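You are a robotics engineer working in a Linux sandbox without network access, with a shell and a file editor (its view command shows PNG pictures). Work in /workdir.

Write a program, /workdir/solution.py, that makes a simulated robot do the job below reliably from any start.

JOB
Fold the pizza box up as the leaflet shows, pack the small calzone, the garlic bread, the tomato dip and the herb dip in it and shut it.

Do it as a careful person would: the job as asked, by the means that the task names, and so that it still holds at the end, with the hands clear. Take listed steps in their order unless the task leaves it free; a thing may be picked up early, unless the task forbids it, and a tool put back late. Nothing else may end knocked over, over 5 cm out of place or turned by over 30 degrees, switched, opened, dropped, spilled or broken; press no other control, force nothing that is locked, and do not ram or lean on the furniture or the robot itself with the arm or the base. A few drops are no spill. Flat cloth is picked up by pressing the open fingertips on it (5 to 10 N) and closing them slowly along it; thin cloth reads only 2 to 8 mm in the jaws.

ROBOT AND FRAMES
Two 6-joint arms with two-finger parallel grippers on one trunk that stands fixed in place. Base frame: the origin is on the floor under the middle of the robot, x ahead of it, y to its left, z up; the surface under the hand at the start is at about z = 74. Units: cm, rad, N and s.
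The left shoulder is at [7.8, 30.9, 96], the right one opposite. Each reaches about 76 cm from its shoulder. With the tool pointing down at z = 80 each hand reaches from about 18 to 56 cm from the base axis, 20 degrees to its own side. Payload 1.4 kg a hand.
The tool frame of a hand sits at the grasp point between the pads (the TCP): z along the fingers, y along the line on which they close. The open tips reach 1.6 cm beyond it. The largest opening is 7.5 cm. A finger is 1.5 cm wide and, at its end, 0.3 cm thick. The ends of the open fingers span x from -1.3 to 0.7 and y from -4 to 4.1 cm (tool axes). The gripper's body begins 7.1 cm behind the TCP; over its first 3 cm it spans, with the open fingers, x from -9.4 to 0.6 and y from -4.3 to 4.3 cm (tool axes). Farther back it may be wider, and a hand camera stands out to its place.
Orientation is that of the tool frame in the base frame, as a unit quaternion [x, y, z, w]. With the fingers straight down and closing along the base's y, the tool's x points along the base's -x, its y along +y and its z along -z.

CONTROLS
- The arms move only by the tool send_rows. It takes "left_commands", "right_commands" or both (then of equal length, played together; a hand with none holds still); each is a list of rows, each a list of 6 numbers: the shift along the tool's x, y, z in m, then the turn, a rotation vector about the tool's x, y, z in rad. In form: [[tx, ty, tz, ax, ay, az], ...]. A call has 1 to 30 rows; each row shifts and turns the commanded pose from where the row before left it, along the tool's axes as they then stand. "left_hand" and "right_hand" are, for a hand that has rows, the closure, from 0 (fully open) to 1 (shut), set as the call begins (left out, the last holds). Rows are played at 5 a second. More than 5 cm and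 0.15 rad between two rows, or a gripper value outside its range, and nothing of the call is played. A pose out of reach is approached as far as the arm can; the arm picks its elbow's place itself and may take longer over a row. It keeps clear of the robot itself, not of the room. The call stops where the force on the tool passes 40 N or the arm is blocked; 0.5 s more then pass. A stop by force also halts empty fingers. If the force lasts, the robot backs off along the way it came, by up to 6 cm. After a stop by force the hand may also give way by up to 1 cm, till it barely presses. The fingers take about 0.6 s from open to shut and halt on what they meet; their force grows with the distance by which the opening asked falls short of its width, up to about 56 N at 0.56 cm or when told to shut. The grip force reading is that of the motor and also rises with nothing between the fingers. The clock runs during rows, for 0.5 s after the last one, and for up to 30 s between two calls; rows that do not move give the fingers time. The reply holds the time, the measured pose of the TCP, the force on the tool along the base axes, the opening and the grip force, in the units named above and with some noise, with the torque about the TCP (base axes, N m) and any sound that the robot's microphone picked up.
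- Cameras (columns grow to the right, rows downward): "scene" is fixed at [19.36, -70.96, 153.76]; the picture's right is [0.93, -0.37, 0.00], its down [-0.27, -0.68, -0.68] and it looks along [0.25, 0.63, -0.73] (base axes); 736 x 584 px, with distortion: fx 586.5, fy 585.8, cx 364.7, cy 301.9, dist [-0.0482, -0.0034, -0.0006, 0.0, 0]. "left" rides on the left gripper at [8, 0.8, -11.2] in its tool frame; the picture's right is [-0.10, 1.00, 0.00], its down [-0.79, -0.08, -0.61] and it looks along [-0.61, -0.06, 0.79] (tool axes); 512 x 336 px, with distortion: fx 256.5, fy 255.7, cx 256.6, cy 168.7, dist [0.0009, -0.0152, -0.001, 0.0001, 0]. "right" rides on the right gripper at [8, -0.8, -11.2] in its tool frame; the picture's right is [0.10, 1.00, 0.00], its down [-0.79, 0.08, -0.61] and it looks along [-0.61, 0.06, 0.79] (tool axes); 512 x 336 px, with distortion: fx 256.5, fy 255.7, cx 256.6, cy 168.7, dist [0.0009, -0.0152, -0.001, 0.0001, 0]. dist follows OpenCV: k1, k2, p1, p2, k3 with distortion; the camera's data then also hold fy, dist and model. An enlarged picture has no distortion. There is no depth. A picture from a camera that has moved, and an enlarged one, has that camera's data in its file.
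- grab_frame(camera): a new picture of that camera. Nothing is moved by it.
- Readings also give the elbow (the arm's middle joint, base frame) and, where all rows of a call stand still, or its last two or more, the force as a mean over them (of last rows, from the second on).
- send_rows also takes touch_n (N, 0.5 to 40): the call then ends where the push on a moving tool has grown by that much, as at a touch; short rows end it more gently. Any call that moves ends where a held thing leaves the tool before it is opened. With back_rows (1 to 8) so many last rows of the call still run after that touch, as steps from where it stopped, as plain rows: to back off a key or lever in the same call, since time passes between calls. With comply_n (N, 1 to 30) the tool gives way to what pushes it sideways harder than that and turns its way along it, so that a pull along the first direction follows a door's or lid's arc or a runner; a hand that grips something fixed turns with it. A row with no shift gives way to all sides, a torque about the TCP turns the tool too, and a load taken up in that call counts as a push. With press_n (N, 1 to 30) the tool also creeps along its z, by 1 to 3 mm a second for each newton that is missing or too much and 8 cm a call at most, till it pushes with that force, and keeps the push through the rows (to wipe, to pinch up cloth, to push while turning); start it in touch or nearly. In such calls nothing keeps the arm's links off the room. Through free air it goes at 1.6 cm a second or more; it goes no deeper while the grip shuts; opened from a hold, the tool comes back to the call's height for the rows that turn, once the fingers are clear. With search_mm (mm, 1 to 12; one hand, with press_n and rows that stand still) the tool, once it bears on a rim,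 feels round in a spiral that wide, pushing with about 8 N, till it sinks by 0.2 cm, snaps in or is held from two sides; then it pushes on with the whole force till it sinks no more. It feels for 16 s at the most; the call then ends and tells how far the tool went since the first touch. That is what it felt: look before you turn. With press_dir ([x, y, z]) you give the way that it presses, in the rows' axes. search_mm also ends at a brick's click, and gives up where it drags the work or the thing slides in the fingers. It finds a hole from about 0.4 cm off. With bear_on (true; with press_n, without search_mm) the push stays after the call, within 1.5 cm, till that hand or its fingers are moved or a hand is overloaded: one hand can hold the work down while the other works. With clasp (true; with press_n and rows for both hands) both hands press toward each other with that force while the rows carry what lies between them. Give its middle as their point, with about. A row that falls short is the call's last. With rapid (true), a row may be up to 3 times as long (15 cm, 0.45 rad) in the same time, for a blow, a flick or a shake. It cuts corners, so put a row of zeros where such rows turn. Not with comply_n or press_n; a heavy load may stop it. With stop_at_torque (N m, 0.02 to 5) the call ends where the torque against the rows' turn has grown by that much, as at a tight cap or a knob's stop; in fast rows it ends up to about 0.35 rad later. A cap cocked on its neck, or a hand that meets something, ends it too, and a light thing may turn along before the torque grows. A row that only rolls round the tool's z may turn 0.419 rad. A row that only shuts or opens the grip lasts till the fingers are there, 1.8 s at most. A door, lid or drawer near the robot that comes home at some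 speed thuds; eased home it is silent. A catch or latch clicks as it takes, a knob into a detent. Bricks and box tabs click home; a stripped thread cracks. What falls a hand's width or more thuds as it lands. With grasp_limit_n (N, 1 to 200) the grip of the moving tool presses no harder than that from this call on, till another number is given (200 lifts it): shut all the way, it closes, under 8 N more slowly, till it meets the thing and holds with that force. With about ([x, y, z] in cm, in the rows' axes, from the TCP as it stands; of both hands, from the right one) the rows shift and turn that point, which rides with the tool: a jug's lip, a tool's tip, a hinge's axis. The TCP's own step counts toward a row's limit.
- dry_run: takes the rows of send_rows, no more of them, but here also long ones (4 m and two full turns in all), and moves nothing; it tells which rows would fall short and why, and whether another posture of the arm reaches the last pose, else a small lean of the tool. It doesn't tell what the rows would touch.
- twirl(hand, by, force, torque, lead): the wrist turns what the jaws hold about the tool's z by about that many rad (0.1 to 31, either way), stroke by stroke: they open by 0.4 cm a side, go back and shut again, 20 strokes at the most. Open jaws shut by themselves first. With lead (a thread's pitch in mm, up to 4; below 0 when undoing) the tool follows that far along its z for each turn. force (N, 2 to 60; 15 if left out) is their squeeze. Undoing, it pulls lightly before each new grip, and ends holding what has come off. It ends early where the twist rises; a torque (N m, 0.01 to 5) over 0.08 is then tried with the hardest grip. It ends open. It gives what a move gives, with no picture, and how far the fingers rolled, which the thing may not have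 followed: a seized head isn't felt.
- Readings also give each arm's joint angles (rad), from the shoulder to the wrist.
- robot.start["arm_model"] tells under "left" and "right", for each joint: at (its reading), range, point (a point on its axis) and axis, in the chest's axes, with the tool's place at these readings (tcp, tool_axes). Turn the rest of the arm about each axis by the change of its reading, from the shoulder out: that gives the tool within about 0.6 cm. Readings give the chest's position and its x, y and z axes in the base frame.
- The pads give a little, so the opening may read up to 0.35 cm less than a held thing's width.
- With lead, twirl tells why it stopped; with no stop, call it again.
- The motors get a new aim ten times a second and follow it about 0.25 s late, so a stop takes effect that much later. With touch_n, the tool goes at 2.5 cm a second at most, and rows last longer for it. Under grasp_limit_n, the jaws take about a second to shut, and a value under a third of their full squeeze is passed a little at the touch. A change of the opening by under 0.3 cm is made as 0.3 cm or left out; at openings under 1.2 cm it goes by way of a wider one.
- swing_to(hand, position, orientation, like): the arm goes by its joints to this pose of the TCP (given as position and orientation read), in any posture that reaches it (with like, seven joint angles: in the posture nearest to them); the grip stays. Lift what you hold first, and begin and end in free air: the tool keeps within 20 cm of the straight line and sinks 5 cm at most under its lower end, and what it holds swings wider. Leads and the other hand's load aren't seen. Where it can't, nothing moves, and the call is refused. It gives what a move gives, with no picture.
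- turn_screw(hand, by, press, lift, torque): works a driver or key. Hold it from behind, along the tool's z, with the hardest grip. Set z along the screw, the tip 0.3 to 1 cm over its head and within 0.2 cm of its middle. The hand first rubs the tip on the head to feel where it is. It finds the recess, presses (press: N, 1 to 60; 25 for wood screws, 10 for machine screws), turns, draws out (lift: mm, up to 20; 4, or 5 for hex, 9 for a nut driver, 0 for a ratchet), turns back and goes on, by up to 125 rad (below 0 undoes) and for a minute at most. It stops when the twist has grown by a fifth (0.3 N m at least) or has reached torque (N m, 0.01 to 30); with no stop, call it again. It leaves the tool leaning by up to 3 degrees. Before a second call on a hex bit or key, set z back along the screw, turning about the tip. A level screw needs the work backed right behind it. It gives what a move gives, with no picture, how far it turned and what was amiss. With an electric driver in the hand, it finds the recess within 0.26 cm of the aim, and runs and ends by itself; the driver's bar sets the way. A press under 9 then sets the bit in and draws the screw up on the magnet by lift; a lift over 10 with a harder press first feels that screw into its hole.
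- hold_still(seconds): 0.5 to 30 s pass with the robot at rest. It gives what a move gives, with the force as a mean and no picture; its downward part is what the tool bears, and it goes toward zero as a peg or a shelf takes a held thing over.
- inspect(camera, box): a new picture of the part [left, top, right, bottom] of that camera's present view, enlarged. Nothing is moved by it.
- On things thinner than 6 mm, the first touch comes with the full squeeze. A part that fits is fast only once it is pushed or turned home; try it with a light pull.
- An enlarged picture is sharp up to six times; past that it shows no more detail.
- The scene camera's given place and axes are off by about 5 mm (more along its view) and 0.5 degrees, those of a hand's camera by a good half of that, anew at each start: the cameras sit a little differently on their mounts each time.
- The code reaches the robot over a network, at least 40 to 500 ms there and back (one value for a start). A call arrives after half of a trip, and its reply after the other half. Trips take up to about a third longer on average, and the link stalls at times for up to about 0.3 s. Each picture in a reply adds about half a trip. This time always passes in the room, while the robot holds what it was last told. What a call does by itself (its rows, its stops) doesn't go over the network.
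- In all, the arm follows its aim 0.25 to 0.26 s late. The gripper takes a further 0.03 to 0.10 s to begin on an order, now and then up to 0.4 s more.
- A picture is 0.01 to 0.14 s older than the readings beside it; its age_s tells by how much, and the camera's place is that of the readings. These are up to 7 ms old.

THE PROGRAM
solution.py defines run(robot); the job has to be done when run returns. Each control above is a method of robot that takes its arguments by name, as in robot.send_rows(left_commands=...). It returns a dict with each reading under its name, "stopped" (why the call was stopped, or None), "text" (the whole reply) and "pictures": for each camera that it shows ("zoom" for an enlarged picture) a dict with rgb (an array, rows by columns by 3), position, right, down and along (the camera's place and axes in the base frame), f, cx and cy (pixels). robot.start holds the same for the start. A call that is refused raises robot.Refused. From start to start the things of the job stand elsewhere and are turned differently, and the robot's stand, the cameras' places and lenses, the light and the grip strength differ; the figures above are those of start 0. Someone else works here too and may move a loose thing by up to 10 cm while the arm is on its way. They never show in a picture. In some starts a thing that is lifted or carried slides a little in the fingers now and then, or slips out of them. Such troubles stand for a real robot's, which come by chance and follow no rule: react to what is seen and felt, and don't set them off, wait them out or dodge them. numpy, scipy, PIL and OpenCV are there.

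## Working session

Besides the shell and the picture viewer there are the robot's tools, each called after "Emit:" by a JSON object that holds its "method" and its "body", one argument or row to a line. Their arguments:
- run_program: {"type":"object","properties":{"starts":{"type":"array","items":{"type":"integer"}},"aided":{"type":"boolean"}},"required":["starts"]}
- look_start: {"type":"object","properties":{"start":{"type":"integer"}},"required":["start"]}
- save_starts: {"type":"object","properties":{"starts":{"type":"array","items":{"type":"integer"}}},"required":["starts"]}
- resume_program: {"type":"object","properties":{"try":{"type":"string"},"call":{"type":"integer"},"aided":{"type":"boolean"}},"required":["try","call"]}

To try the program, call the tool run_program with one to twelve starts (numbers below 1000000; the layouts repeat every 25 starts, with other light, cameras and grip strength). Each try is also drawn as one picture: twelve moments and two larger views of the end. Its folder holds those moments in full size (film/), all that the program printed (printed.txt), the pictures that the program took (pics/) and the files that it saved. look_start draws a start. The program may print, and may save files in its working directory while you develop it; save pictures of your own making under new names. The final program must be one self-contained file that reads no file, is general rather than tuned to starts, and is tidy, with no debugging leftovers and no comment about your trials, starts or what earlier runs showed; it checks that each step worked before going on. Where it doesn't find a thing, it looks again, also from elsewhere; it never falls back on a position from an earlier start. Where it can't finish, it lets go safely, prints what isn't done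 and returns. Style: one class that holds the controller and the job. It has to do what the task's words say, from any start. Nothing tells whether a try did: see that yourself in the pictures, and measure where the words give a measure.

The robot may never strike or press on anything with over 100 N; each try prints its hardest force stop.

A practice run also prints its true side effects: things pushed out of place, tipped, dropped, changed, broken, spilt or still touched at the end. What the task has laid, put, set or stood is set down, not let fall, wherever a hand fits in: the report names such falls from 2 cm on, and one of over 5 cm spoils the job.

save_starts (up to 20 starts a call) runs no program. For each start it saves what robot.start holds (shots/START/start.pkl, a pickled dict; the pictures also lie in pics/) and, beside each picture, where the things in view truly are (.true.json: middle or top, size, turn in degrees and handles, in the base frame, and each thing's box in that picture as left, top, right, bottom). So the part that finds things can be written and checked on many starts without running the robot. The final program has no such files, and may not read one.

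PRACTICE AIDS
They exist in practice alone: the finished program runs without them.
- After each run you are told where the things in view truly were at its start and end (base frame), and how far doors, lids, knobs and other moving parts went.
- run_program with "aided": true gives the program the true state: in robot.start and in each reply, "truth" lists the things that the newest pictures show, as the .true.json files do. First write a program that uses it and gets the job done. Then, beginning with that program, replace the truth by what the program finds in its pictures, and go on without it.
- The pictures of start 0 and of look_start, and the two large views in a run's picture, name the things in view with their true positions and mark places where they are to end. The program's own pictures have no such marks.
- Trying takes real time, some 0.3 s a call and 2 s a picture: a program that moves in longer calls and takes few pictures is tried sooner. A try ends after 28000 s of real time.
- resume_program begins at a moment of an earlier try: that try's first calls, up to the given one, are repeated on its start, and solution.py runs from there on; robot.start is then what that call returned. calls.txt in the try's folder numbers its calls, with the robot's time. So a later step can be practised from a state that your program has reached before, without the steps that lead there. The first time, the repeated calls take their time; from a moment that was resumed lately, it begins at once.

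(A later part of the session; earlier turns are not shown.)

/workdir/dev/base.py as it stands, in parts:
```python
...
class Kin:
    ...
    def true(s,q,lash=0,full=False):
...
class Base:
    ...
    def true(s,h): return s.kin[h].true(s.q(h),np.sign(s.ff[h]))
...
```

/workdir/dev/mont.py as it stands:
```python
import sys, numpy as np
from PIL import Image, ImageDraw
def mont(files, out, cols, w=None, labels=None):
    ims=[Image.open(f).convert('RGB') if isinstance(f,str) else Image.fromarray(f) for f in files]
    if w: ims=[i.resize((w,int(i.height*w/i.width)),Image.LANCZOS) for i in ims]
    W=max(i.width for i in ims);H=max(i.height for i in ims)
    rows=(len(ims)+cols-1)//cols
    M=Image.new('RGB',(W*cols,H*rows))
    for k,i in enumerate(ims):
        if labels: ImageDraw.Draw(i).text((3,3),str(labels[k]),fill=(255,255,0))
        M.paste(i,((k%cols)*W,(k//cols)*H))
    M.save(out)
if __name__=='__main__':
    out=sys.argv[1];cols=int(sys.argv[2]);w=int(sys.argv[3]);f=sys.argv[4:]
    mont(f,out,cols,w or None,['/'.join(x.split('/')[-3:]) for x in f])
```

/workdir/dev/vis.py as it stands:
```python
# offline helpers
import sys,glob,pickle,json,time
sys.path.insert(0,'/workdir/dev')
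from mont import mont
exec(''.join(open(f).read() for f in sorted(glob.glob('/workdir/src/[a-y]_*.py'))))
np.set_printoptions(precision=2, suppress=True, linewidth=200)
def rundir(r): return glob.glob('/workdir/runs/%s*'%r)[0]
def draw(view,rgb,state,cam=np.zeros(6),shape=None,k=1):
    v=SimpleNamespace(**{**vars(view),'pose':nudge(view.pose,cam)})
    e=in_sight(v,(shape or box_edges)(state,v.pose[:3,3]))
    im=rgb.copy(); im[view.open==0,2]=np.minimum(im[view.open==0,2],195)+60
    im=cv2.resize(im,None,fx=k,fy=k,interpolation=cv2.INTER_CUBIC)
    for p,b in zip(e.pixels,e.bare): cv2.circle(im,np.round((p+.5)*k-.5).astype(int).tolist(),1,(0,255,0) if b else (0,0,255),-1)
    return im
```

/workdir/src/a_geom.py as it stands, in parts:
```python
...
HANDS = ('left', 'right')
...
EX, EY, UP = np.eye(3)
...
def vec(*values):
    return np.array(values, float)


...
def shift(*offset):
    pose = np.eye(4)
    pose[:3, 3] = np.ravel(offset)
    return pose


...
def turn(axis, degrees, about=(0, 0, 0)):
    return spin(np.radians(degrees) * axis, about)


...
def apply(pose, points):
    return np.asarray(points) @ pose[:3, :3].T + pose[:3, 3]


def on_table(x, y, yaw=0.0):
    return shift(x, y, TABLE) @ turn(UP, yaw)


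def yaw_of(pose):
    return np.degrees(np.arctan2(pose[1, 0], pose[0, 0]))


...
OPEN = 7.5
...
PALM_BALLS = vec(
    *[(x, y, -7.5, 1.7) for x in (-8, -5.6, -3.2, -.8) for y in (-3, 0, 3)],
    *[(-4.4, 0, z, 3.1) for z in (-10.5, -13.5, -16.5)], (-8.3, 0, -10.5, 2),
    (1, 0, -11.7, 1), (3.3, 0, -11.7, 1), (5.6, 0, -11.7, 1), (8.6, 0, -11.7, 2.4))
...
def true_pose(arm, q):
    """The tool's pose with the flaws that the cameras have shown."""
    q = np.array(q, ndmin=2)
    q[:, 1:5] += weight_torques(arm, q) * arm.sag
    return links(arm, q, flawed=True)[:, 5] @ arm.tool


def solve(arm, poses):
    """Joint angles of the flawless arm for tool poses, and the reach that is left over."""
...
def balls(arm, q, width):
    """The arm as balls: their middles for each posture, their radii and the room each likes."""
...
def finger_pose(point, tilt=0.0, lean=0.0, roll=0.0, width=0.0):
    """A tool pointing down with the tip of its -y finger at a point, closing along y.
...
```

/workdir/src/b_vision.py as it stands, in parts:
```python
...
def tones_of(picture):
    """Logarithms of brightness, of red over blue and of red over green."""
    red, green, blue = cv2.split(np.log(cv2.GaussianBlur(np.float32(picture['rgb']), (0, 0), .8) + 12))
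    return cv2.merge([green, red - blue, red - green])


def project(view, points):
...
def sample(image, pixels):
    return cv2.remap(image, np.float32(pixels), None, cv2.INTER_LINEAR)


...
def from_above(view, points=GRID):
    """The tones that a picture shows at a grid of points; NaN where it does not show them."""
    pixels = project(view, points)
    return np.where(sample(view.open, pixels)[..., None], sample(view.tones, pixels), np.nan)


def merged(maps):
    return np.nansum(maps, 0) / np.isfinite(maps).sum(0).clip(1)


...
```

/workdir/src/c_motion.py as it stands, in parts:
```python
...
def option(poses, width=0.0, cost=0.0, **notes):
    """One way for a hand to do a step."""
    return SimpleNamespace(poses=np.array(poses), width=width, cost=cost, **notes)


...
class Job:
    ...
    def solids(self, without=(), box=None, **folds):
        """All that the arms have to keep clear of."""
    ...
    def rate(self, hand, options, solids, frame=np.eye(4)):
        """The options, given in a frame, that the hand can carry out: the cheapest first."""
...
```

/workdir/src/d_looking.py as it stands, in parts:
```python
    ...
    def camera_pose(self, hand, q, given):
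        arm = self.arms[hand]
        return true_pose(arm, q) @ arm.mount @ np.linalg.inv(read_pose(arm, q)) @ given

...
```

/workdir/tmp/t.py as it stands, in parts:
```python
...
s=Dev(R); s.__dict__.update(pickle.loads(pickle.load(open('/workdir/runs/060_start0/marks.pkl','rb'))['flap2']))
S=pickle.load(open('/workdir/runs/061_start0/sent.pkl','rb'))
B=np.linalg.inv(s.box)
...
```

Emit:
{"method": "run_program", "body": {
  "starts": [0,5,11,12,19,22],
  "aided": true
}}

```text
start 0: the program ran to its end; ended at 154 s after 102 calls; force stops 0; side effects: none; picture: runs/064_start0/film.png
truly, at the start (base frame, cm): pizza box middle [47.5, -14.2, 74.1], turned -1.0 degrees; small calzone middle [54.0, 33.8, 76.5], turned 142.0 degrees; pizza box inside top [47.5, -14.0, 74.3], turned -1.0 degrees; garlic bread middle [43.7, 42.0, 76.2], turned 142.0 degrees; tomato dip middle [33.7, -41.8, 75.5], turned -107.0 degrees; herb dip middle [56.1, -43.2, 75.5], turned 125.0 degrees; serving board middle [49.4, 37.6, 74.5], turned 52.0 degrees; pizza box left side middle [35.4, -13.9, 74.1], turned to 0.0 degrees (shut 90.0, open 0.0); pizza box left front ear middle [35.1, -26.7, 74.1], turned to -0.0 degrees (shut 90.0, open 0.0); pizza box left back ear middle [35.7, -1.3, 74.1], turned to 0.0 degrees (shut 90.0, open 0.0); pizza box lid flap middle [48.4, 22.2, 74.1], turned to 0.0 degrees (shut 90.0, open 0.0); pizza box front wall middle [47.2, -26.8, 74.1], turned to -0.0 degrees (shut 90.0, open 0.0); pizza box back wall middle [47.8, -1.6, 74.1], turned to -0.0 degrees (shut 90.0, open 0.0); pizza box wall top middle [47.1, -29.6, 74.1], turned to -0.0 degrees (shut 90.0, open 0.0); pizza box inner wall middle [47.1, -32.4, 74.1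], turned to 0.0 degrees (shut 90.0, open 0.0); pizza box left lid wing middle [37.0, 11.1, 74.1], turned to 0.0 degrees (shut 90.0, open 0.0)
truly, at the end (base frame, cm): pizza box middle [47.5, -13.8, 74.1], turned -2.0 degrees; small calzone middle [54.0, 33.8, 76.5], turned 142.0 degrees; pizza box inside top [47.5, -13.6, 74.3], turned -2.0 degrees; garlic bread middle [43.7, 42.0, 76.2], turned 142.0 degrees; tomato dip middle [33.7, -41.8, 75.5], turned -107.0 degrees; herb dip middle [56.1, -43.2, 75.5], turned 125.0 degrees; pizza box left front ear middle [35.0, -26.1, 74.2], turned to 0.0 degrees (shut 90.0, open 0.0); serving board middle [49.4, 37.6, 74.5], turned 52.0 degrees; pizza box inner wall middle [46.9, -31.9, 74.2], turned to -0.0 degrees (shut 90.0, open 0.0); pizza box wall top middle [47.0, -29.2, 74.2], turned to -0.0 degrees (shut 90.0, open 0.0); pizza box front wall middle [47.1, -26.4, 74.2], turned to 0.0 degrees (shut 90.0, open 0.0); pizza box lid flap middle [48.6, 22.6, 74.2], turned to 0.0 degrees (shut 90.0, open 0.0); pizza box left side middle [35.4, -13.4, 74.2], turned to 0.0 degrees (shut 90.0, open 0.0); pizza box lid middle [48.2, 10.9, 74.1], turned to 0.0 degrees (shut 90.0, open 0.0); pizza box right front ear middle [59.2, -26.9, 74.2], turned to 0.0 degrees (shut 90.0, open 0.0); pizza box left back ear middle [35.8, -0.8, 74.2], turned to 0.0 degrees (shut 90.0, open 0.0)
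truly, parts that move: pizza box left side turns from 90 (shut) to 0 (open) degrees: 0 at the start, 0 to 0 on the way, 0 at the end; pizza box left front ear turns from 90 (shut) to 0 (open) degrees: -0 at the start, -0 to -0 on the way, 0 at the end; pizza box left back ear turns from 90 (shut) to 0 (open) degrees: 0 at the start, 0 to 0 on the way, 0 at the end; pizza box lid flap turns from 90 (shut) to 0 (open) degrees: 0 at the start, 0 to 0 on the way, 0 at the end; pizza box front wall turns from 90 (shut) to 0 (open) degrees: -0 at the start, -0 to -0 on the way, 0 at the end; pizza box back wall turns from 90 (shut) to 0 (open) degrees: -0 at the start, -0 to -0 on the way, -0 at the end; pizza box wall top turns from 90 (shut) to 0 (open) degrees: -0 at the start, -0 to -0 on the way, -0 at the end; pizza box inner wall turns from 90 (shut) to 0 (open) degrees: 0 at the start, 0 to 0 on the way, -0 at the end

start 5: the program ran to its end; ended at 186 s after 108 calls; force stops 0; side effects: none; picture: runs/064_start5/film.png
truly, at the start (base frame, cm): pizza box middle [38.5, 6.8, 74.1], turned -3.0 degrees; small calzone middle [50.0, 50.9, 76.5], turned 171.0 degrees; pizza box inside top [38.5, 7.0, 74.3], turned -3.0 degrees; garlic bread middle [37.0, 53.0, 76.2], turned 171.0 degrees; tomato dip middle [33.5, -21.3, 75.5], turned 140.0 degrees; herb dip middle [44.8, -21.6, 75.5], turned 49.0 degrees; pizza box left front ear middle [25.7, -5.2, 74.1], turned to -0.0 degrees (shut 90.0, open 0.0); pizza box left back ear middle [27.1, 20.0, 74.1], turned to 0.0 degrees (shut 90.0, open 0.0); pizza box back wall middle [39.2, 19.4, 74.1], turned to -0.0 degrees (shut 90.0, open 0.0); pizza box left side middle [26.4, 7.5, 74.1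], turned to 0.0 degrees (shut 90.0, open 0.0); pizza box left lid wing middle [28.8, 32.5, 74.1], turned to 0.0 degrees (shut 90.0, open 0.0); pizza box lid middle [39.9, 31.5, 74.1], turned to 0.0 degrees (shut 90.0, open 0.0); pizza box front wall middle [37.8, -5.8, 74.1], turned to -0.0 degrees (shut 90.0, open 0.0); pizza box wall top middle [37.7, -8.6, 74.1], turned to -0.0 degrees (shut 90.0, open 0.0); pizza box inner wall middle [37.5, -11.3, 74.1], turned to 0.0 degrees (shut 90.0, open 0.0); pizza box right back ear middle [51.3, 18.7, 74.1], turned to 0.0 degrees (shut 90.0, open 0.0)
truly, at the end (base frame, cm): pizza box middle [38.5, 6.8, 74.1], turned -3.0 degrees; small calzone middle [50.0, 50.9, 76.5], turned 171.0 degrees; pizza box inside top [38.5, 7.0, 74.3], turned -3.0 degrees; garlic bread middle [37.0, 53.0, 76.2], turned 171.0 degrees; tomato dip middle [33.5, -21.3, 75.5], turned 140.0 degrees; herb dip middle [44.8, -21.6, 75.5], turned 49.0 degrees; pizza box left lid wing middle [28.8, 32.5, 74.1], turned to 0.0 degrees (shut 90.0, open 0.0); pizza box lid middle [39.9, 31.5, 74.1], turned to 0.0 degrees (shut 90.0, open 0.0); pizza box lid flap middle [40.6, 43.1, 74.1], turned to 0.0 degrees (shut 90.0, open 0.0); pizza box left back ear middle [27.1, 20.0, 74.1], turned to 0.0 degrees (shut 90.0, open 0.0); pizza box back wall middle [39.2, 19.4, 74.1], turned to -0.0 degrees (shut 90.0, open 0.0); pizza box right lid wing middle [51.0, 31.2, 74.1], turned to 0.0 degrees (shut 90.0, open 0.0); serving board middle [44.1, 51.9, 74.5], turned 81.0 degrees; pizza box inner wall middle [37.5, -11.3, 74.1], turned to 0.0 degrees (shut 90.0, open 0.0); pizza box left side middle [26.4, 7.5, 74.1], turned to 0.0 degrees (shut 90.0, open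 0.0); pizza box wall top middle [37.7, -8.6, 74.1], turned to -0.0 degrees (shut 90.0, open 0.0)
truly, parts that move: pizza box left front ear turns from 90 (shut) to 0 (open) degrees: -0 at the start, -0 to -0 on the way, -0 at the end; pizza box left back ear turns from 90 (shut) to 0 (open) degrees: 0 at the start, 0 to 0 on the way, 0 at the end; pizza box back wall turns from 90 (shut) to 0 (open) degrees: -0 at the start, -0 to -0 on the way, -0 at the end; pizza box left side turns from 90 (shut) to 0 (open) degrees: 0 at the start, 0 to 0 on the way, 0 at the end; pizza box left lid wing turns from 90 (shut) to 0 (open) degrees: 0 at the start, 0 to 0 on the way, 0 at the end; pizza box lid turns from 90 (shut) to 0 (open) degrees: 0 at the start, 0 to 0 on the way, 0 at the end; pizza box front wall turns from 90 (shut) to 0 (open) degrees: -0 at the start, -0 to -0 on the way, -0 at the end; pizza box wall top turns from 90 (shut) to 0 (open) degrees: -0 at the start, -0 to -0 on the way, -0 at the end

start 11: the program ran to its end; ended at 206 s after 122 calls; force stops 0; side effects: none; picture: runs/064_start11/film.png
truly, at the start (base frame, cm): pizza box middle [41.2, 2.2, 74.1], turned -12.0 degrees; small calzone middle [40.4, 51.6, 76.5], turned 30.0 degrees; pizza box inside top [41.3, 2.4, 74.3], turned -12.0 degrees; garlic bread middle [51.8, 58.2, 76.2], turned 30.0 degrees; tomato dip middle [58.5, -38.2, 75.5], turned 24.0 degrees; herb dip middle [31.3, -37.3, 75.5], turned 16.0 degrees; pizza box left back ear middle [32.1, 17.1, 74.1], turned to 0.0 degrees (shut 90.0, open 0.0); pizza box left lid wing middle [35.8, 29.1, 74.1], turned to 0.0 degrees (shut 90.0, open 0.0); pizza box lid middle [46.6, 26.4, 74.1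], turned to 0.0 degrees (shut 90.0, open 0.0); pizza box back wall middle [44.0, 14.6, 74.1], turned to -0.0 degrees (shut 90.0, open 0.0); pizza box left side middle [29.4, 4.8, 74.1], turned to 0.0 degrees (shut 90.0, open 0.0); pizza box lid flap middle [49.1, 37.7, 74.1], turned to 0.0 degrees (shut 90.0, open 0.0); pizza box inner wall middle [37.3, -15.5, 74.1], turned to 0.0 degrees (shut 90.0, open 0.0); pizza box right lid wing middle [57.5, 24.3, 74.1], turned to 0.0 degrees (shut 90.0, open 0.0); pizza box right back ear middle [55.8, 11.9, 74.1], turned to 0.0 degrees (shut 90.0, open 0.0); pizza box wall top middle [37.9, -12.8, 74.1], turned to -0.0 degrees (shut 90.0, open 0.0)
truly, at the end (base frame, cm): pizza box middle [41.2, 2.2, 74.2], turned -12.0 degrees; small calzone middle [40.4, 51.6, 76.5], turned 30.0 degrees; pizza box inside top [41.2, 2.3, 74.3], turned -12.0 degrees; garlic bread middle [51.8, 58.2, 76.2], turned 30.0 degrees; tomato dip middle [58.5, -38.2, 75.5], turned 24.0 degrees; herb dip middle [31.3, -37.3, 75.5], turned 16.0 degrees; pizza box left lid wing middle [35.7, 29.0, 74.2], turned to 0.0 degrees (shut 90.0, open 0.0); pizza box lid flap middle [49.0, 37.7, 74.1], turned to 0.0 degrees (shut 90.0, open 0.0); pizza box lid middle [46.5, 26.3, 74.1], turned to 0.0 degrees (shut 90.0, open 0.0); pizza box left back ear middle [32.1, 17.0, 74.2], turned to 0.0 degrees (shut 90.0, open 0.0); pizza box inner wall middle [37.3, -15.6, 74.1], turned to 0.0 degrees (shut 90.0, open 0.0); serving board middle [45.6, 54.6, 74.5], turned -60.0 degrees; pizza box wall top middle [37.9, -12.9, 74.1], turned to 0.0 degrees (shut 90.0, open 0.0); pizza box back wall middle [43.9, 14.5, 74.2], turned to -0.0 degrees (shut 90.0, open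 0.0); pizza box front wall middle [38.5, -10.2, 74.1], turned to 0.0 degrees (shut 90.0, open 0.0); pizza box left front ear middle [26.6, -7.7, 74.2], turned to 0.0 degrees (shut 90.0, open 0.0)
truly, parts that move: pizza box left back ear turns from 90 (shut) to 0 (open) degrees: 0 at the start, 0 to 0 on the way, 0 at the end; pizza box left lid wing turns from 90 (shut) to 0 (open) degrees: 0 at the start, 0 to 0 on the way, 0 at the end; pizza box lid turns from 90 (shut) to 0 (open) degrees: 0 at the start, 0 to 0 on the way, 0 at the end; pizza box back wall turns from 90 (shut) to 0 (open) degrees: -0 at the start, -0 to -0 on the way, -0 at the end; pizza box left side turns from 90 (shut) to 0 (open) degrees: 0 at the start, 0 to 0 on the way, 0 at the end; pizza box lid flap turns from 90 (shut) to 0 (open) degrees: 0 at the start, 0 to 0 on the way, 0 at the end; pizza box inner wall turns from 90 (shut) to 0 (open) degrees: 0 at the start, 0 to 0 on the way, 0 at the end; pizza box right lid wing turns from 90 (shut) to 0 (open) degrees: 0 at the start, 0 to 0 on the way, 0 at the end

start 12: the program ran to its end; ended at 153 s after 110 calls; force stops 0; side effects: none; picture: runs/064_start12/film.png
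truly, at the start (base frame, cm): pizza box middle [47.7, -13.2, 74.1], turned 14.0 degrees; small calzone middle [42.3, 38.5, 76.5], turned 30.0 degrees; pizza box inside top [47.7, -13.0, 74.3], turned 14.0 degrees; garlic bread middle [53.8, 45.0, 76.2], turned 31.0 degrees; tomato dip middle [43.4, -47.7, 75.5], turned 139.0 degrees; herb dip middle [75.4, -34.4, 75.5], turned -166.0 degrees; pizza box left lid wing middle [30.9, 8.5, 74.1], turned to 0.0 degrees (shut 90.0, open 0.0); pizza box lid middle [41.8, 10.8, 74.1], turned to 0.0 degrees (shut 90.0, open 0.0); pizza box lid flap middle [39.0, 22.1, 74.1], turned to 0.0 degrees (shut 90.0, open 0.0); pizza box left back ear middle [33.0, -3.9, 74.1], turned to 0.0 degrees (shut 90.0, open 0.0); pizza box back wall middle [44.7, -0.9, 74.1], turned to -0.0 degrees (shut 90.0, open 0.0); pizza box right lid wing middle [52.5, 13.8, 74.1], turned to 0.0 degrees (shut 90.0, open 0.0); pizza box left front ear middle [39.0, -28.5, 74.1], turned to -0.0 degrees (shut 90.0, open 0.0); pizza box right back ear middle [56.5, 1.9, 74.1], turned to 0.0 degrees (shut 90.0, open 0.0); pizza box left side middle [36.0, -16.1, 74.1], turned to 0.0 degrees (shut 90.0, open 0.0); pizza box inner wall middle [52.1, -30.8, 74.1], turned to 0.0 degrees (shut 90.0, open 0.0)
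truly, at the end (base frame, cm): pizza box middle [47.7, -13.2, 74.1], turned 14.0 degrees; small calzone middle [42.3, 38.5, 76.5], turned 30.0 degrees; pizza box inside top [47.7, -13.0, 74.3], turned 14.0 degrees; garlic bread middle [53.8, 45.0, 76.2], turned 31.0 degrees; tomato dip middle [43.4, -47.7, 75.5], turned 139.0 degrees; herb dip middle [75.4, -34.4, 75.5], turned -166.0 degrees; pizza box left front ear middle [39.0, -28.5, 74.1], turned to -0.0 degrees (shut 90.0, open 0.0); pizza box lid flap middle [39.0, 22.1, 74.1], turned to 0.0 degrees (shut 90.0, open 0.0); pizza box left side middle [36.0, -16.1, 74.1], turned to 0.0 degrees (shut 90.0, open 0.0); serving board middle [47.6, 41.4, 74.5], turned -59.0 degrees; pizza box wall top middle [51.4, -28.1, 74.1], turned to -0.0 degrees (shut 90.0, open 0.0); pizza box inner wall middle [52.1, -30.8, 74.1], turned to 0.0 degrees (shut 90.0, open 0.0); pizza box front wall middle [50.8, -25.4, 74.1], turned to -0.0 degrees (shut 90.0, open 0.0); pizza box left lid wing middle [30.9, 8.5, 74.1], turned to 0.0 degrees (shut 90.0, open 0.0); pizza box lid middle [41.8, 10.8, 74.1], turned to 0.0 degrees (shut 90.0, open 0.0); pizza box left back ear middle [33.0, -3.9, 74.1], turned to 0.0 degrees (shut 90.0, open 0.0)
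truly, parts that move: pizza box left lid wing turns from 90 (shut) to 0 (open) degrees: 0 at the start, 0 to 0 on the way, 0 at the end; pizza box lid turns from 90 (shut) to 0 (open) degrees: 0 at the start, 0 to 0 on the way, 0 at the end; pizza box lid flap turns from 90 (shut) to 0 (open) degrees: 0 at the start, 0 to 0 on the way, 0 at the end; pizza box left back ear turns from 90 (shut) to 0 (open) degrees: 0 at the start, 0 to 0 on the way, 0 at the end; pizza box back wall turns from 90 (shut) to 0 (open) degrees: -0 at the start, -0 to -0 on the way, -0 at the end; pizza box right lid wing turns from 90 (shut) to 0 (open) degrees: 0 at the start, 0 to 0 on the way, 0 at the end; pizza box left front ear turns from 90 (shut) to 0 (open) degrees: -0 at the start, -0 to -0 on the way, -0 at the end; pizza box right back ear turns from 90 (shut) to 0 (open) degrees: 0 at the start, 0 to 0 on the way, 0 at the end

start 19: the program ran to its end; ended at 159 s after 104 calls; force stops 0; side effects: none; picture: runs/064_start19/film.png
truly, at the start (base frame, cm): pizza box middle [50.5, -18.0, 74.1], turned 6.0 degrees; small calzone middle [55.3, 47.6, 76.5], turned -83.0 degrees; pizza box inside top [50.4, -17.9, 74.3], turned 6.0 degrees; garlic bread middle [56.8, 34.4, 76.2], turned -83.0 degrees; tomato dip middle [41.4, -53.7, 75.5], turned -66.0 degrees; herb dip middle [51.1, -47.0, 75.5], turned -86.0 degrees; pizza box left side middle [38.4, -19.2, 74.1], turned to 0.0 degrees (shut 90.0, open 0.0); pizza box left front ear middle [39.6, -31.9, 74.1], turned to -0.0 degrees (shut 90.0, open 0.0); pizza box left back ear middle [37.2, -6.7, 74.1], turned to 0.0 degrees (shut 90.0, open 0.0); pizza box front wall middle [51.7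, -30.6, 74.1], turned to -0.0 degrees (shut 90.0, open 0.0); pizza box wall top middle [51.9, -33.4, 74.1], turned to -0.0 degrees (shut 90.0, open 0.0); pizza box inner wall middle [52.2, -36.1, 74.1], turned to 0.0 degrees (shut 90.0, open 0.0); pizza box back wall middle [49.2, -5.5, 74.1], turned to -0.0 degrees (shut 90.0, open 0.0); pizza box left lid wing middle [37.0, 5.8, 74.1], turned to 0.0 degrees (shut 90.0, open 0.0); serving board middle [55.9, 41.6, 74.5], turned -173.0 degrees; pizza box right side middle [62.5, -16.9, 74.1], turned to 0.0 degrees (shut 90.0, open 0.0)
truly, at the end (base frame, cm): pizza box middle [50.5, -18.0, 74.1], turned 6.0 degrees; small calzone middle [55.3, 47.6, 76.5], turned -83.0 degrees; pizza box inside top [50.4, -17.9, 74.3], turned 6.0 degrees; garlic bread middle [56.8, 34.4, 76.2], turned -83.0 degrees; tomato dip middle [41.4, -53.7, 75.5], turned -66.0 degrees; herb dip middle [51.1, -47.0, 75.5], turned -86.0 degrees; pizza box left front ear middle [39.6, -31.9, 74.1], turned to -0.0 degrees (shut 90.0, open 0.0); pizza box left side middle [38.4, -19.2, 74.1], turned to 0.0 degrees (shut 90.0, open 0.0); pizza box wall top middle [51.9, -33.4, 74.1], turned to -0.0 degrees (shut 90.0, open 0.0); pizza box inner wall middle [52.2, -36.1, 74.1], turned to 0.0 degrees (shut 90.0, open 0.0); pizza box front wall middle [51.7, -30.6, 74.1], turned to -0.0 degrees (shut 90.0, open 0.0); pizza box lid flap middle [47.0, 18.2, 74.1], turned to 0.0 degrees (shut 90.0, open 0.0); serving board middle [55.9, 41.6, 74.5], turned -173.0 degrees; pizza box left lid wing middle [37.0, 5.8, 74.1], turned to 0.0 degrees (shut 90.0, open 0.0); pizza box left back ear middle [37.2, -6.7, 74.1], turned to 0.0 degrees (shut 90.0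, open 0.0); pizza box lid middle [48.1, 6.6, 74.1], turned to 0.0 degrees (shut 90.0, open 0.0)
truly, parts that move: pizza box left side turns from 90 (shut) to 0 (open) degrees: 0 at the start, 0 to 0 on the way, 0 at the end; pizza box left front ear turns from 90 (shut) to 0 (open) degrees: -0 at the start, -0 to -0 on the way, -0 at the end; pizza box left back ear turns from 90 (shut) to 0 (open) degrees: 0 at the start, 0 to 0 on the way, 0 at the end; pizza box front wall turns from 90 (shut) to 0 (open) degrees: -0 at the start, -0 to -0 on the way, -0 at the end; pizza box wall top turns from 90 (shut) to 0 (open) degrees: -0 at the start, -0 to -0 on the way, -0 at the end; pizza box inner wall turns from 90 (shut) to 0 (open) degrees: 0 at the start, 0 to 0 on the way, 0 at the end; pizza box back wall turns from 90 (shut) to 0 (open) degrees: -0 at the start, -0 to -0 on the way, -0 at the end; pizza box left lid wing turns from 90 (shut) to 0 (open) degrees: 0 at the start, 0 to 0 on the way, 0 at the end

start 22: the program ran to its end; ended at 171 s after 106 calls; force stops 0; side effects: none; picture: runs/064_start22/film.png
truly, at the start (base frame, cm): pizza box middle [48.7, 4.6, 74.1], turned 142.0 degrees; small calzone middle [54.6, 37.1, 76.5], turned 62.0 degrees; pizza box inside top [48.6, 4.4, 74.3], turned 142.0 degrees; garlic bread middle [60.9, 48.8, 76.2], turned 62.0 degrees; tomato dip middle [46.3, -49.3, 75.5], turned -44.0 degrees; herb dip middle [62.3, -42.2, 75.5], turned 79.0 degrees; pizza box right side middle [39.1, 12.0, 74.1], turned to 0.0 degrees (shut 90.0, open 0.0); pizza box right front ear middle [47.0, 22.0, 74.1], turned to 0.0 degrees (shut 90.0, open 0.0); pizza box right back ear middle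 [31.4, 2.1, 74.1], turned to 0.0 degrees (shut 90.0, open 0.0); pizza box front wall middle [56.4, 14.5, 74.1], turned to -0.0 degrees (shut 90.0, open 0.0); pizza box wall top middle [58.1, 16.7, 74.1], turned to -0.0 degrees (shut 90.0, open 0.0); pizza box back wall middle [40.9, -5.4, 74.1], turned to -0.0 degrees (shut 90.0, open 0.0); pizza box inner wall middle [59.8, 18.9, 74.1], turned to 0.0 degrees (shut 90.0, open 0.0); pizza box lid flap middle [26.3, -24.1, 74.1], turned to 0.0 degrees (shut 90.0, open 0.0); pizza box right lid wing middle [24.5, -8.4, 74.1], turned to 0.0 degrees (shut 90.0, open 0.0); pizza box left side middle [58.2, -2.9, 74.1], turned to 0.0 degrees (shut 90.0, open 0.0)
truly, at the end (base frame, cm): pizza box middle [48.7, 4.6, 74.1], turned 142.0 degrees; small calzone middle [54.6, 37.1, 76.5], turned 62.0 degrees; pizza box inside top [48.6, 4.4, 74.3], turned 142.0 degrees; garlic bread middle [60.9, 48.8, 76.2], turned 62.0 degrees; tomato dip middle [46.3, -49.3, 75.5], turned -44.0 degrees; herb dip middle [62.3, -42.2, 75.5], turned 79.0 degrees; pizza box lid flap middle [26.3, -24.1, 74.1], turned to 0.0 degrees (shut 90.0, open 0.0); pizza box left lid wing middle [42.0, -22.1, 74.1], turned to 0.0 degrees (shut 90.0, open 0.0); pizza box lid middle [33.5, -14.9, 74.1], turned to -0.0 degrees (shut 90.0, open 0.0); pizza box right front ear middle [47.0, 22.0, 74.1], turned to 0.0 degrees (shut 90.0, open 0.0); pizza box right side middle [39.1, 12.0, 74.1], turned to 0.0 degrees (shut 90.0, open 0.0); pizza box right lid wing middle [24.5, -8.4, 74.1], turned to 0.0 degrees (shut 90.0, open 0.0); serving board middle [57.5, 42.4, 74.5], turned -28.0 degrees; pizza box left back ear middle [50.5, -12.8, 74.1], turned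 to 0.0 degrees (shut 90.0, open 0.0); pizza box back wall middle [40.9, -5.4, 74.1], turned to -0.0 degrees (shut 90.0, open 0.0); pizza box front wall middle [56.4, 14.5, 74.1], turned to -0.0 degrees (shut 90.0, open 0.0)
truly, parts that move: pizza box right side turns from 90 (shut) to 0 (open) degrees: 0 at the start, 0 to 0 on the way, 0 at the end; pizza box right front ear turns from 90 (shut) to 0 (open) degrees: 0 at the start, 0 to 0 on the way, 0 at the end; pizza box right back ear turns from 90 (shut) to 0 (open) degrees: 0 at the start, 0 to 0 on the way, 0 at the end; pizza box front wall turns from 90 (shut) to 0 (open) degrees: -0 at the start, -0 to -0 on the way, -0 at the end; pizza box wall top turns from 90 (shut) to 0 (open) degrees: -0 at the start, -0 to -0 on the way, -0 at the end; pizza box back wall turns from 90 (shut) to 0 (open) degrees: -0 at the start, -0 to -0 on the way, -0 at the end; pizza box inner wall turns from 90 (shut) to 0 (open) degrees: 0 at the start, 0 to 0 on the way, 0 at the end; pizza box lid flap turns from 90 (shut) to 0 (open) degrees: 0 at the start, 0 to 0 on the way, 0 at the end
```

```bash
cd /workdir; for d in $(ls -d runs/* | tail -6); do echo $d; grep -v '^ *[~^]*$' $d/log.txt; done
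```

```text
runs/064_start0
flaws [ 46.85 -13.38  -0.57] 4.8 [1 1 1 2 2 2 2 2 1 2 2 3 3 3 1 2 1 1 2 2 1 2 1 1]
flaws [ 46.84 -13.37  -0.55] 4.8 [1 1 1 2 2 2 2 2 0 2 2 3 3 2 2 1 1 1 2 2 1 2 1 1]
flaws [ 46.82 -13.35  -0.52] 4.8 [1 1 1 2 2 2 2 2 0 2 2 2 3 2 2 1 1 1 2 2 1 2 1 1]
scene 107.82056555933596 124.06830318264456 [ 0.66  0.12 -0.14 -0.04 -0.07  1.29]
true [ 47.5 -13.8] -2.0208071920098964 edge 24.5 leaflet [77.37 -6.46] real 91
== calibrate: call 79, 115 s
travel miss left [ -3.   8. -10. -28.   1.   4.]
== items: call 102, 154 s
runs/064_start11
travel miss right [ 4. -2. 25. -3.  1.  1.]
travel miss right [ -2. -12.   7.  35.   6.  -7.]
travel miss right [-0. -6. -3. 27. -9. 31.]
flaws [ 39.59   2.13 -12.95] 6.5 [2 1 2 1 2 1 2 1 2 2 1 1 2 2 2 2 1 2 3 3 3 4 3 1 1 3 1 1]
flaws [ 39.56   2.12 -12.97] 6.3 [2 1 2 1 2 1 2 1 2 2 1 1 2 2 2 1 1 2 2 4 2 3 1 1 1 2 1 1]
flaws [ 39.55   2.12 -12.97] 6.3 [2 1 2 1 2 1 2 1 2 2 1 1 2 2 2 1 1 2 2 4 2 3 1 1 1 2 1 1]
scene 178.79556517101972 205.0 [-0.62  0.05 -0.16 -0.43  0.01 -0.51]
true [41.2  2.2] -12.315602595630448 edge 24.0 leaflet [82.32  1.83] real 127
== calibrate: call 97, 161 s
== items: call 122, 206 s
runs/064_start12
flaws [ 47.33 -14.94  11.89] 4.8 [1 1 1 1 1 1 1 1 1 1 1 1 1 1 1 1 1 1 1 2 1 2 1 1]
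flaws [ 47.31 -14.97  11.86] 4.8 [1 1 1 1 1 1 1 1 1 1 0 1 1 1 1 1 2 1 1 1 1 2 1 1]
flaws [ 47.31 -14.97  11.86] 4.8 [1 1 1 1 1 1 1 1 1 1 0 1 1 1 1 1 2 1 1 1 1 2 1 1]
scene 112.2285490517278 137.29988312718365 [ 2.16 -0.55 -0.2   0.    0.23 -1.73]
true [ 47.7 -13.2] 14.074355564864959 edge 30.0 leaflet [83.74 -3.99] real 97
== calibrate: call 85, 117 s
== items: call 110, 153 s
runs/064_start19
travel miss left [ -0.   3.   7.  14. -32.  29.]
flaws [ 50.83 -17.63   6.04] 5.0 [2 1 2 1 1 1 1 2 1 1 1 2 2 1 1 2 1 1 1 1 1 1 2 1]
flaws [ 50.84 -17.63   6.04] 5.0 [2 1 2 1 1 1 1 2 1 1 1 2 2 1 1 2 1 1 1 1 1 1 1 1]
flaws [ 50.83 -17.63   6.03] 5.0 [2 1 2 1 1 1 1 2 1 1 1 2 2 1 1 2 1 1 1 1 1 1 1 1]
scene 184.59949071319718 198.45506272285766 [ 1.5   0.47 -0.94 -0.05  0.5   0.91]
true [ 50.5 -18. ] 5.647714951550087 edge 30.5 leaflet [ 81.97 -15.97] real 100
== calibrate: call 81, 121 s
== items: call 104, 159 s
runs/064_start22
travel miss right [ 6. 27.  7.  0. -2.  1.]
flaws [ 48.24   3.6  140.38] 4.6 [1 1 1 1 2 1 1 1 1 3 1 1 1 2 2 1 2 1 1 2 2 2 1 1]
flaws [ 48.23   3.57 140.31] 4.7 [1 1 1 1 1 1 2 1 1 3 1 1 1 2 1 1 2 1 1 2 2 1 1 1]
flaws [ 48.23   3.58 140.32] 4.7 [1 1 1 1 1 1 2 1 1 3 1 1 1 2 1 1 2 1 1 2 2 1 1 1]
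scene 136.1905152861335 162.85068830211645 [-1.81 -0.14 -0.87  0.85  0.36 -1.57]
true [48.7  4.6] 142.1314597732499 edge 30.5 leaflet [ 84.59 -10.25] real 98
== calibrate: call 79, 121 s
== items: call 106, 171 s
runs/064_start5
travel miss right [  2.   2.  17. -30.  -0.  -8.]
flaws [38.93  7.99 -1.28] 5.8 [1 2 1 1 2 1 1 1 2 1 1 1 2 1 1 2 2 3 2 1 1 1 1 1]
flaws [38.95  7.99 -1.29] 5.9 [1 2 1 1 2 2 1 1 2 2 1 1 1 1 1 2 2 2 2 1 1 1 1 1]
flaws [38.96  7.99 -1.29] 5.9 [1 2 1 1 2 2 1 1 1 2 1 1 1 1 1 2 2 2 2 1 1 1 1 1]
scene 57.935608193870564 81.23809749468332 [ 1.77  0.13 -0.08 -0.02 -1.06  2.08]
true [38.5  6.8] -3.122557857824718 edge 20.5 leaflet [72.54  5.9 ] real 105
== calibrate: call 81, 136 s
== items: call 108, 186 s
```

```bash
cd /workdir && cat >> dev/vis.py <<'E'
def load(d,mark=None):
    M=pickle.load(open(d+'/marks.pkl','rb'));J=Job.__new__(Job);J.P=print
    if M: J.__dict__.update(pickle.loads(M[mark or list(M)[-1]]))
    W=pickle.load(open(d+'/views.pkl','rb'));V=[]
    for c,p,r,T in pickle.load(open(d+'/pics.pkl','rb')):
        if c in W:
            v=SimpleNamespace(**W[c]);p=list(p.values())[0];v.rgb=p['rgb'];v.tones=tones_of(p)-v.cast
            v.open=np.unpackbits(v.open)[:v.size[0]*v.size[1]].reshape(v.size);v.call,v.reading,v.truth=c,r,T;V.append(v)
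    return J,V
E
python3 - <<'E'
exec(open('/workdir/dev/vis.py').read())
ims=[];pl=[]
for d in sorted(glob.glob('runs/064*')):
    J,V=load(d,'calibrate');S=pickle.load(open(d+'/sent.pkl','rb'))
    low=[((true_pose(J.arms[s[1]],s[3])@np.array([[0,4,1.6,1],[0,-4,1.6,1]]).T)[:,2].min()-74,s[0]) for s in S]
    print(d,np.array(sorted(low)[:2]).ravel())
    for h in HANDS:
        v=[v for v in V if v.camera==h][-1];T=true_pose(J.arms[h],v.q)[0]
        im=cv2.resize(v.rgb,None,fx=3,fy=3,interpolation=cv2.INTER_CUBIC);uv=project(v,apply(T,[(0,3.75,1.6),(0,-3.75,1.6)]))
        row=[]
        for p in uv[::-1]:
            c=np.round(p*3+1).astype(int);cv2.circle(im,c.tolist(),3,(255,0,0),-1);row.append(im[c[1]-45:c[1]+55,c[0]-45:c[0]+45])
        ims.append(np.hstack(row))
    G=np.dstack(np.meshgrid(np.arange(30,10,-.2),np.arange(45,-45,-.2),89.5,indexing='ij'));acc=[]
    for v in V:
        if v.camera in HANDS:
            v.pose=J.camera_pose(v.camera,v.q,v.given)[0];acc.append(from_above(v,G)[...,0])
    pl.append(np.uint8(np.clip(np.exp(merged(acc)),0,255))[...,None].repeat(3,2))
mont(ims,'tmp/m.png',6)
E
```

```text
runs/064_start0 [ 1.05 43.    3.01 75.  ]
runs/064_start11 [-0.7  73.    1.66 67.  ]
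runs/064_start12 [ 1.55 70.    2.9  61.  ]
runs/064_start19 [ 1.33 25.    1.47 74.  ]
runs/064_start22 [ 3.29 51.    3.68 48.  ]
runs/064_start5 [ 2.03 42.    2.73 53.  ]
```

View /workdir/tmp/m.png

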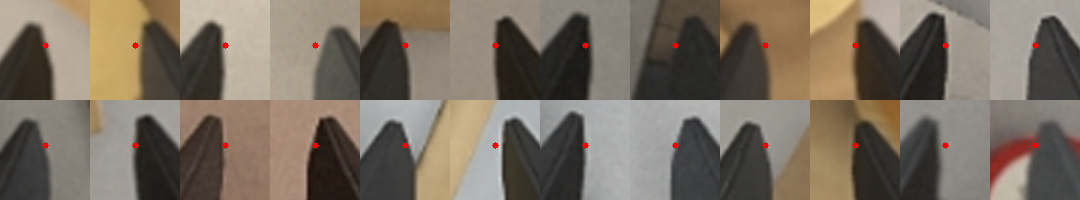

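```bash
cd /workdir && python3 - <<'E'
exec(open('/workdir/dev/vis.py').read())
ims=[]
for d in sorted(glob.glob('runs/064*')):
    J,V=load(d,'calibrate');T=V[-1].truth;b=T['pizza box'];G=J.box@np.linalg.inv(on_table(*b['centre'][:2],b['yaw']))
    for v,n in zip(V[-4:],('small calzone','garlic bread','tomato dip','herb dip')):
        c=apply(G,T[n]['centre'])+(1.4*UP if 'dip' in n else 0);g=np.dstack(np.meshgrid(np.arange(-9,9,.1),np.arange(-9,9,.1),0,indexing='ij'))+c
        im=sample(v.rgb,project(v,g));ims.append(im)
        if 'dip' not in n:
            t=from_above(v,g);ims.append(np.uint8(np.clip(np.nan_to_num(np.dstack([t[...,2]*300,(t[...,1]-t[...,2])*300,t[...,0]*0])),0,255)))
            R=on_table(*c[:2],T[n]['yaw']+yaw_of(G))
            def at(*p): return np.nanmedian(from_above(v,apply(R,[p]))[0],0)@[[1,0,0],[0,0,1],[0,1,-1]]
            print(d[13:],n[:5],'top',at((0,0,3.7),(1,0,3.7),(-1,0,3.7)),'ends',at((4.3,0,2.5),(-4.3,0,2.5)),'board',at((3,4.5,1),(3,-4.5,1),(-3,4.5,1),(-3,-4.5,1)))
mont(ims,'tmp/m.jpg',6)
E
```

```text
t0 small top [4.58 0.47 0.56] ends [4.75 0.2  0.33] board [4.95 0.2  0.35]
t0 garli top [5.25 0.13 0.39] ends [5.34 0.11 0.39] board [5.01 0.18 0.33]
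t11 small top [4.4  0.49 0.49] ends [4.64 0.22 0.36] board [4.79 0.2  0.32]
t11 garli top [5.09 0.13 0.39] ends [5.11 0.13 0.39] board [4.85 0.19 0.31]
t12 small top [4.75 0.48 0.5 ] ends [5.08 0.2  0.39] board [5.14 0.19 0.34]
t12 garli top [5.26 0.13 0.38] ends [5.25 0.13 0.38] board [5.01 0.18 0.31]
t19 small top [4.52 0.44 0.37] ends [4.71 0.2  0.31] board [4.76 0.2  0.33]
t19 garli top [5.17 0.13 0.38] ends [5.15 0.13 0.4 ] board [4.89 0.2  0.33]
t22 small top [4.89 0.46 0.48] ends [5.09 0.2  0.37] board [5.25 0.19 0.31]
t22 garli top [5.43 0.11 0.37] ends [5.42 0.12 0.37] board [5.19 0.18 0.3 ]
t5 small top [4.64 0.48 0.49] ends [4.87 0.21 0.35] board [5.02 0.19 0.31]
t5 garli top [5.28 0.14 0.37] ends [5.3  0.13 0.37] board [4.99 0.19 0.31]
```

View /workdir/tmp/m.jpg

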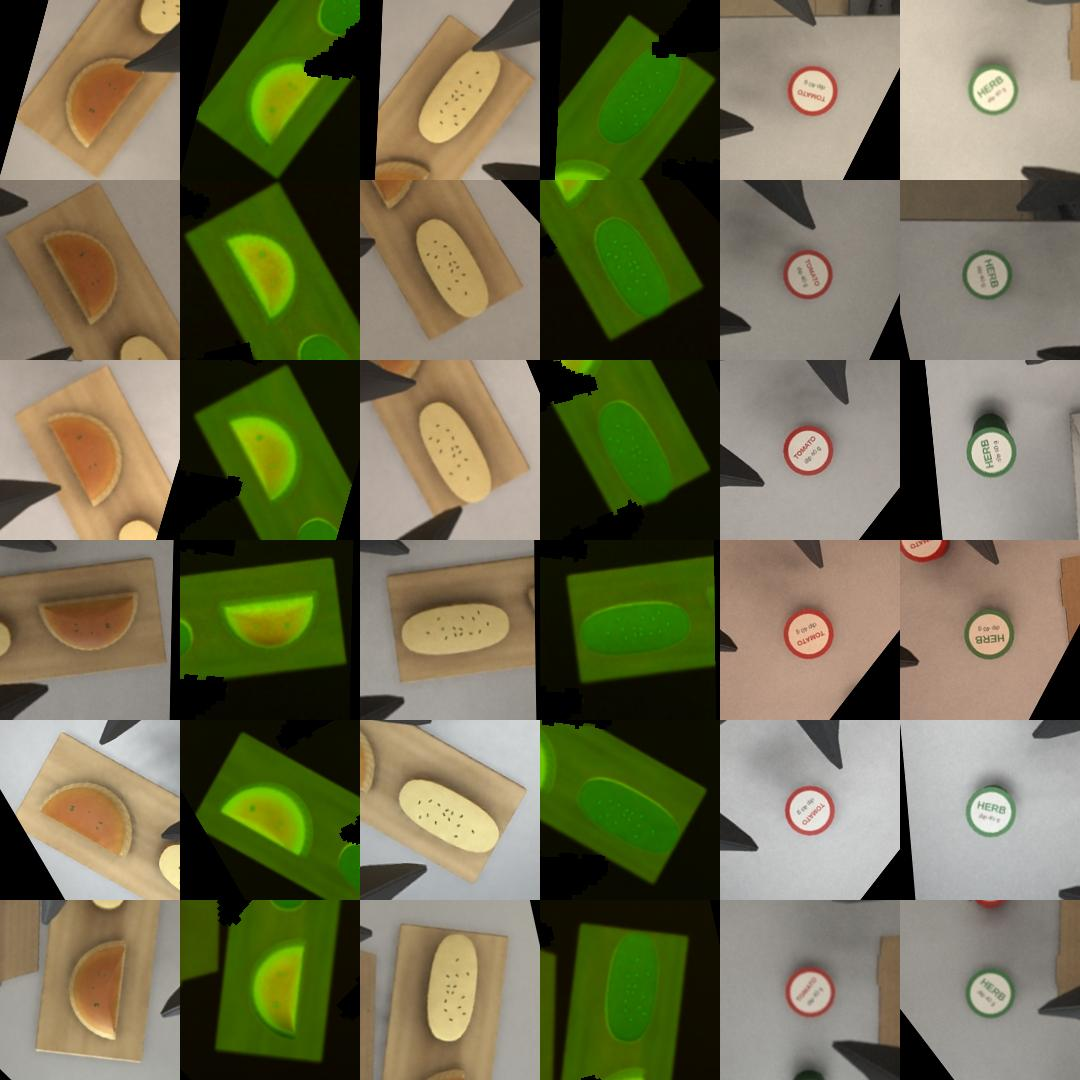

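```bash
cd /workdir && cat > dev/lays.py <<'E'
exec(open('/workdir/dev/vis.py').read())
def truth(i):
    T={}
    for c in('scene','left','right'):
        for t in json.load(open(f'/workdir/shots/{i}/pics/000_{c}.true.json'))['things']: T[t['name']]=t
    return T
E
python3 - <<'E'
exec(open('/workdir/dev/lays.py').read())
st=pickle.load(open('shots/0/start.pkl','rb'));J=Job(SimpleNamespace(start=st));a=J.arms['left']
for lean in (0,-20,-30,-40,-45,-50,-60):
    xs=np.arange(40,90,.5);P=np.array([finger_pose(vec(x,30.9,75.8),lean=lean) for x in xs]);q,sp=solve(a,P)
    ok=(sp>.7)&((q>a.low+.05)&(q<a.high-.05)).all(1);k=np.flatnonzero(ok)[-1];b=balls(a,q[k],7.5)
    print(lean,'r',xs[k]-7.8,'q',q[k],'camera gap',(b.middle[0,:,2]-b.radius-74)[len(a.balls)+len(PALM_BALLS)-1].round(1))
for i in range(25):
    T=truth(i);o=[]
    for n in('small calzone','garlic bread','tomato dip','herb dip'):
        c=np.array(T[n]['centre']);h='right' if 'dip' in n else 'left';d=c-J.arms[h].point[0];r=np.hypot(*d[:2])
        rel=(T[n]['yaw']-np.degrees(np.arctan2(d[1],d[0]))+90)%180-90
        if 'dip' in n:
            if r>55:o.append('%s r%.0f'%(n[:4],r))
            continue
        ops=[option([shift(dx,0,z)@turn(UP,yaw)@finger_pose(0,tilt,lean,roll) for z in(1.8,6)],OPEN,(tilt/8)**2+(lean/40)**2+(yaw/10)**2+dx**2,i=(tilt,lean,yaw,dx)) for tilt in(-20,-10,0,10,20) for lean in range(-50,51,10) for roll in(0,180) for yaw in(-10,0,10) for dx in(-1.5,0,1.5)]
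        w=J.rate(h,ops,J.solids(),on_table(*c[:2],T[n]['yaw']))
        if not w or w[0].cost>1.5:o.append('%s r%.0f rel%.0f %s'%(n[:5],r,rel,w and w[0].i))
    if o:print(i,o)
E
```

```text
0 r 46.2 q [-0.02  1.28  0.62  1.24  1.57 -0.02] camera gap 12.7
-20 r 55.2 q [-0.02  1.27  0.63  0.89  1.57 -0.02] camera gap 9.0
-30 r 59.7 q [-0.02  1.3   0.62  0.69  1.56 -0.01] camera gap 6.6
-40 r 63.7 q [-0.02  1.32  0.67  0.46  1.56 -0.01] camera gap 4.1
-45 r 65.7 q [-0.02  1.35  0.66  0.35  1.56 -0.01] camera gap 2.7
-50 r 67.7 q [-0.02  1.39  0.62  0.26  1.56 -0.01] camera gap 1.4
-60 r 70.7 q [-0.02  1.45  0.63  0.01  1.56 -0.01] camera gap -1.4
8 ['small r58 rel-62 (-10, 40, 0, 0)', 'garli r54 rel-74 (-10, 10, 0, 0)', 'toma r67']
9 ['small r60 rel66 (10, 40, -10, 0)', 'garli r57 rel79 (10, 30, -10, 0)']
12 ['herb r70']Traceback (most recent call last):
  File "<stdin>", line 10, in <module>
KeyError: 'tomato dip'
```

```bash
cd /workdir && python3 - <<'E'
exec(open('/workdir/dev/lays.py').read())
st=pickle.load(open('shots/0/start.pkl','rb'));J=Job(SimpleNamespace(start=st));a=J.arms['left']
for i in range(25):
    T=truth(i);o=[]
    for n in('small calzone','garlic bread','tomato dip','herb dip'):
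        if n not in T: o.append(n+'?');continue
        c=np.array(T[n]['centre']);h='right' if 'dip' in n else 'left';d=c-J.arms[h].point[0];r=np.hypot(*d[:2])
        rel=(T[n]['yaw']-np.degrees(np.arctan2(d[1],d[0]))+90)%180-90
        if 'dip' in n:
            if r>60:o.append('%s r%.0f'%(n[:4],r))
            continue
        ops=[option([shift(dx,0,z)@turn(UP,yaw)@finger_pose(0,tilt,lean,roll) for z in(1.8,6)],OPEN,(tilt/8)**2+(lean/40)**2+(yaw/10)**2+dx**2/2,i=(tilt,lean,yaw,dx)) for tilt in(-30,-20,-10,0,10,20,30) for lean in range(-70,71,10) for roll in(0,180) for yaw in(-10,0,10) for dx in(-3,-1.5,0,1.5,3)]
        if r<50: continue
        w=J.rate(h,ops,J.solids(),on_table(*c[:2],T[n]['yaw']))
        if not w or w[0].cost>1.5:o.append('%s r%.0f rel%.0f %s'%(n[:5],r,rel,w and w[0].i))
    if o:print(i,o)
E
```

```text
8 ['small r58 rel-62 (-10, 40, 0, 0)', 'garli r54 rel-74 (-10, 10, 0, 0)', 'toma r67']
9 ['small r60 rel66 (10, 40, -10, 0)', 'garli r57 rel79 (10, 30, -10, 0)']
12 ['herb r70']
14 ['tomato dip?']
15 ['small r64 rel-43 (0, 50, 0, 0)', 'toma r64']
16 ['small r64 rel-51 (0, 50, 10, 0)', 'garli r57 rel-61 (0, 40, 10, 0)']
19 ['small r52 rel77 (0, 20, 0, 0)']
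21 ['small r70 rel-1 (0, 50, 0, 1.5)']
24 ['small r65 rel2 (0, 40, 0, 1.5)']
```

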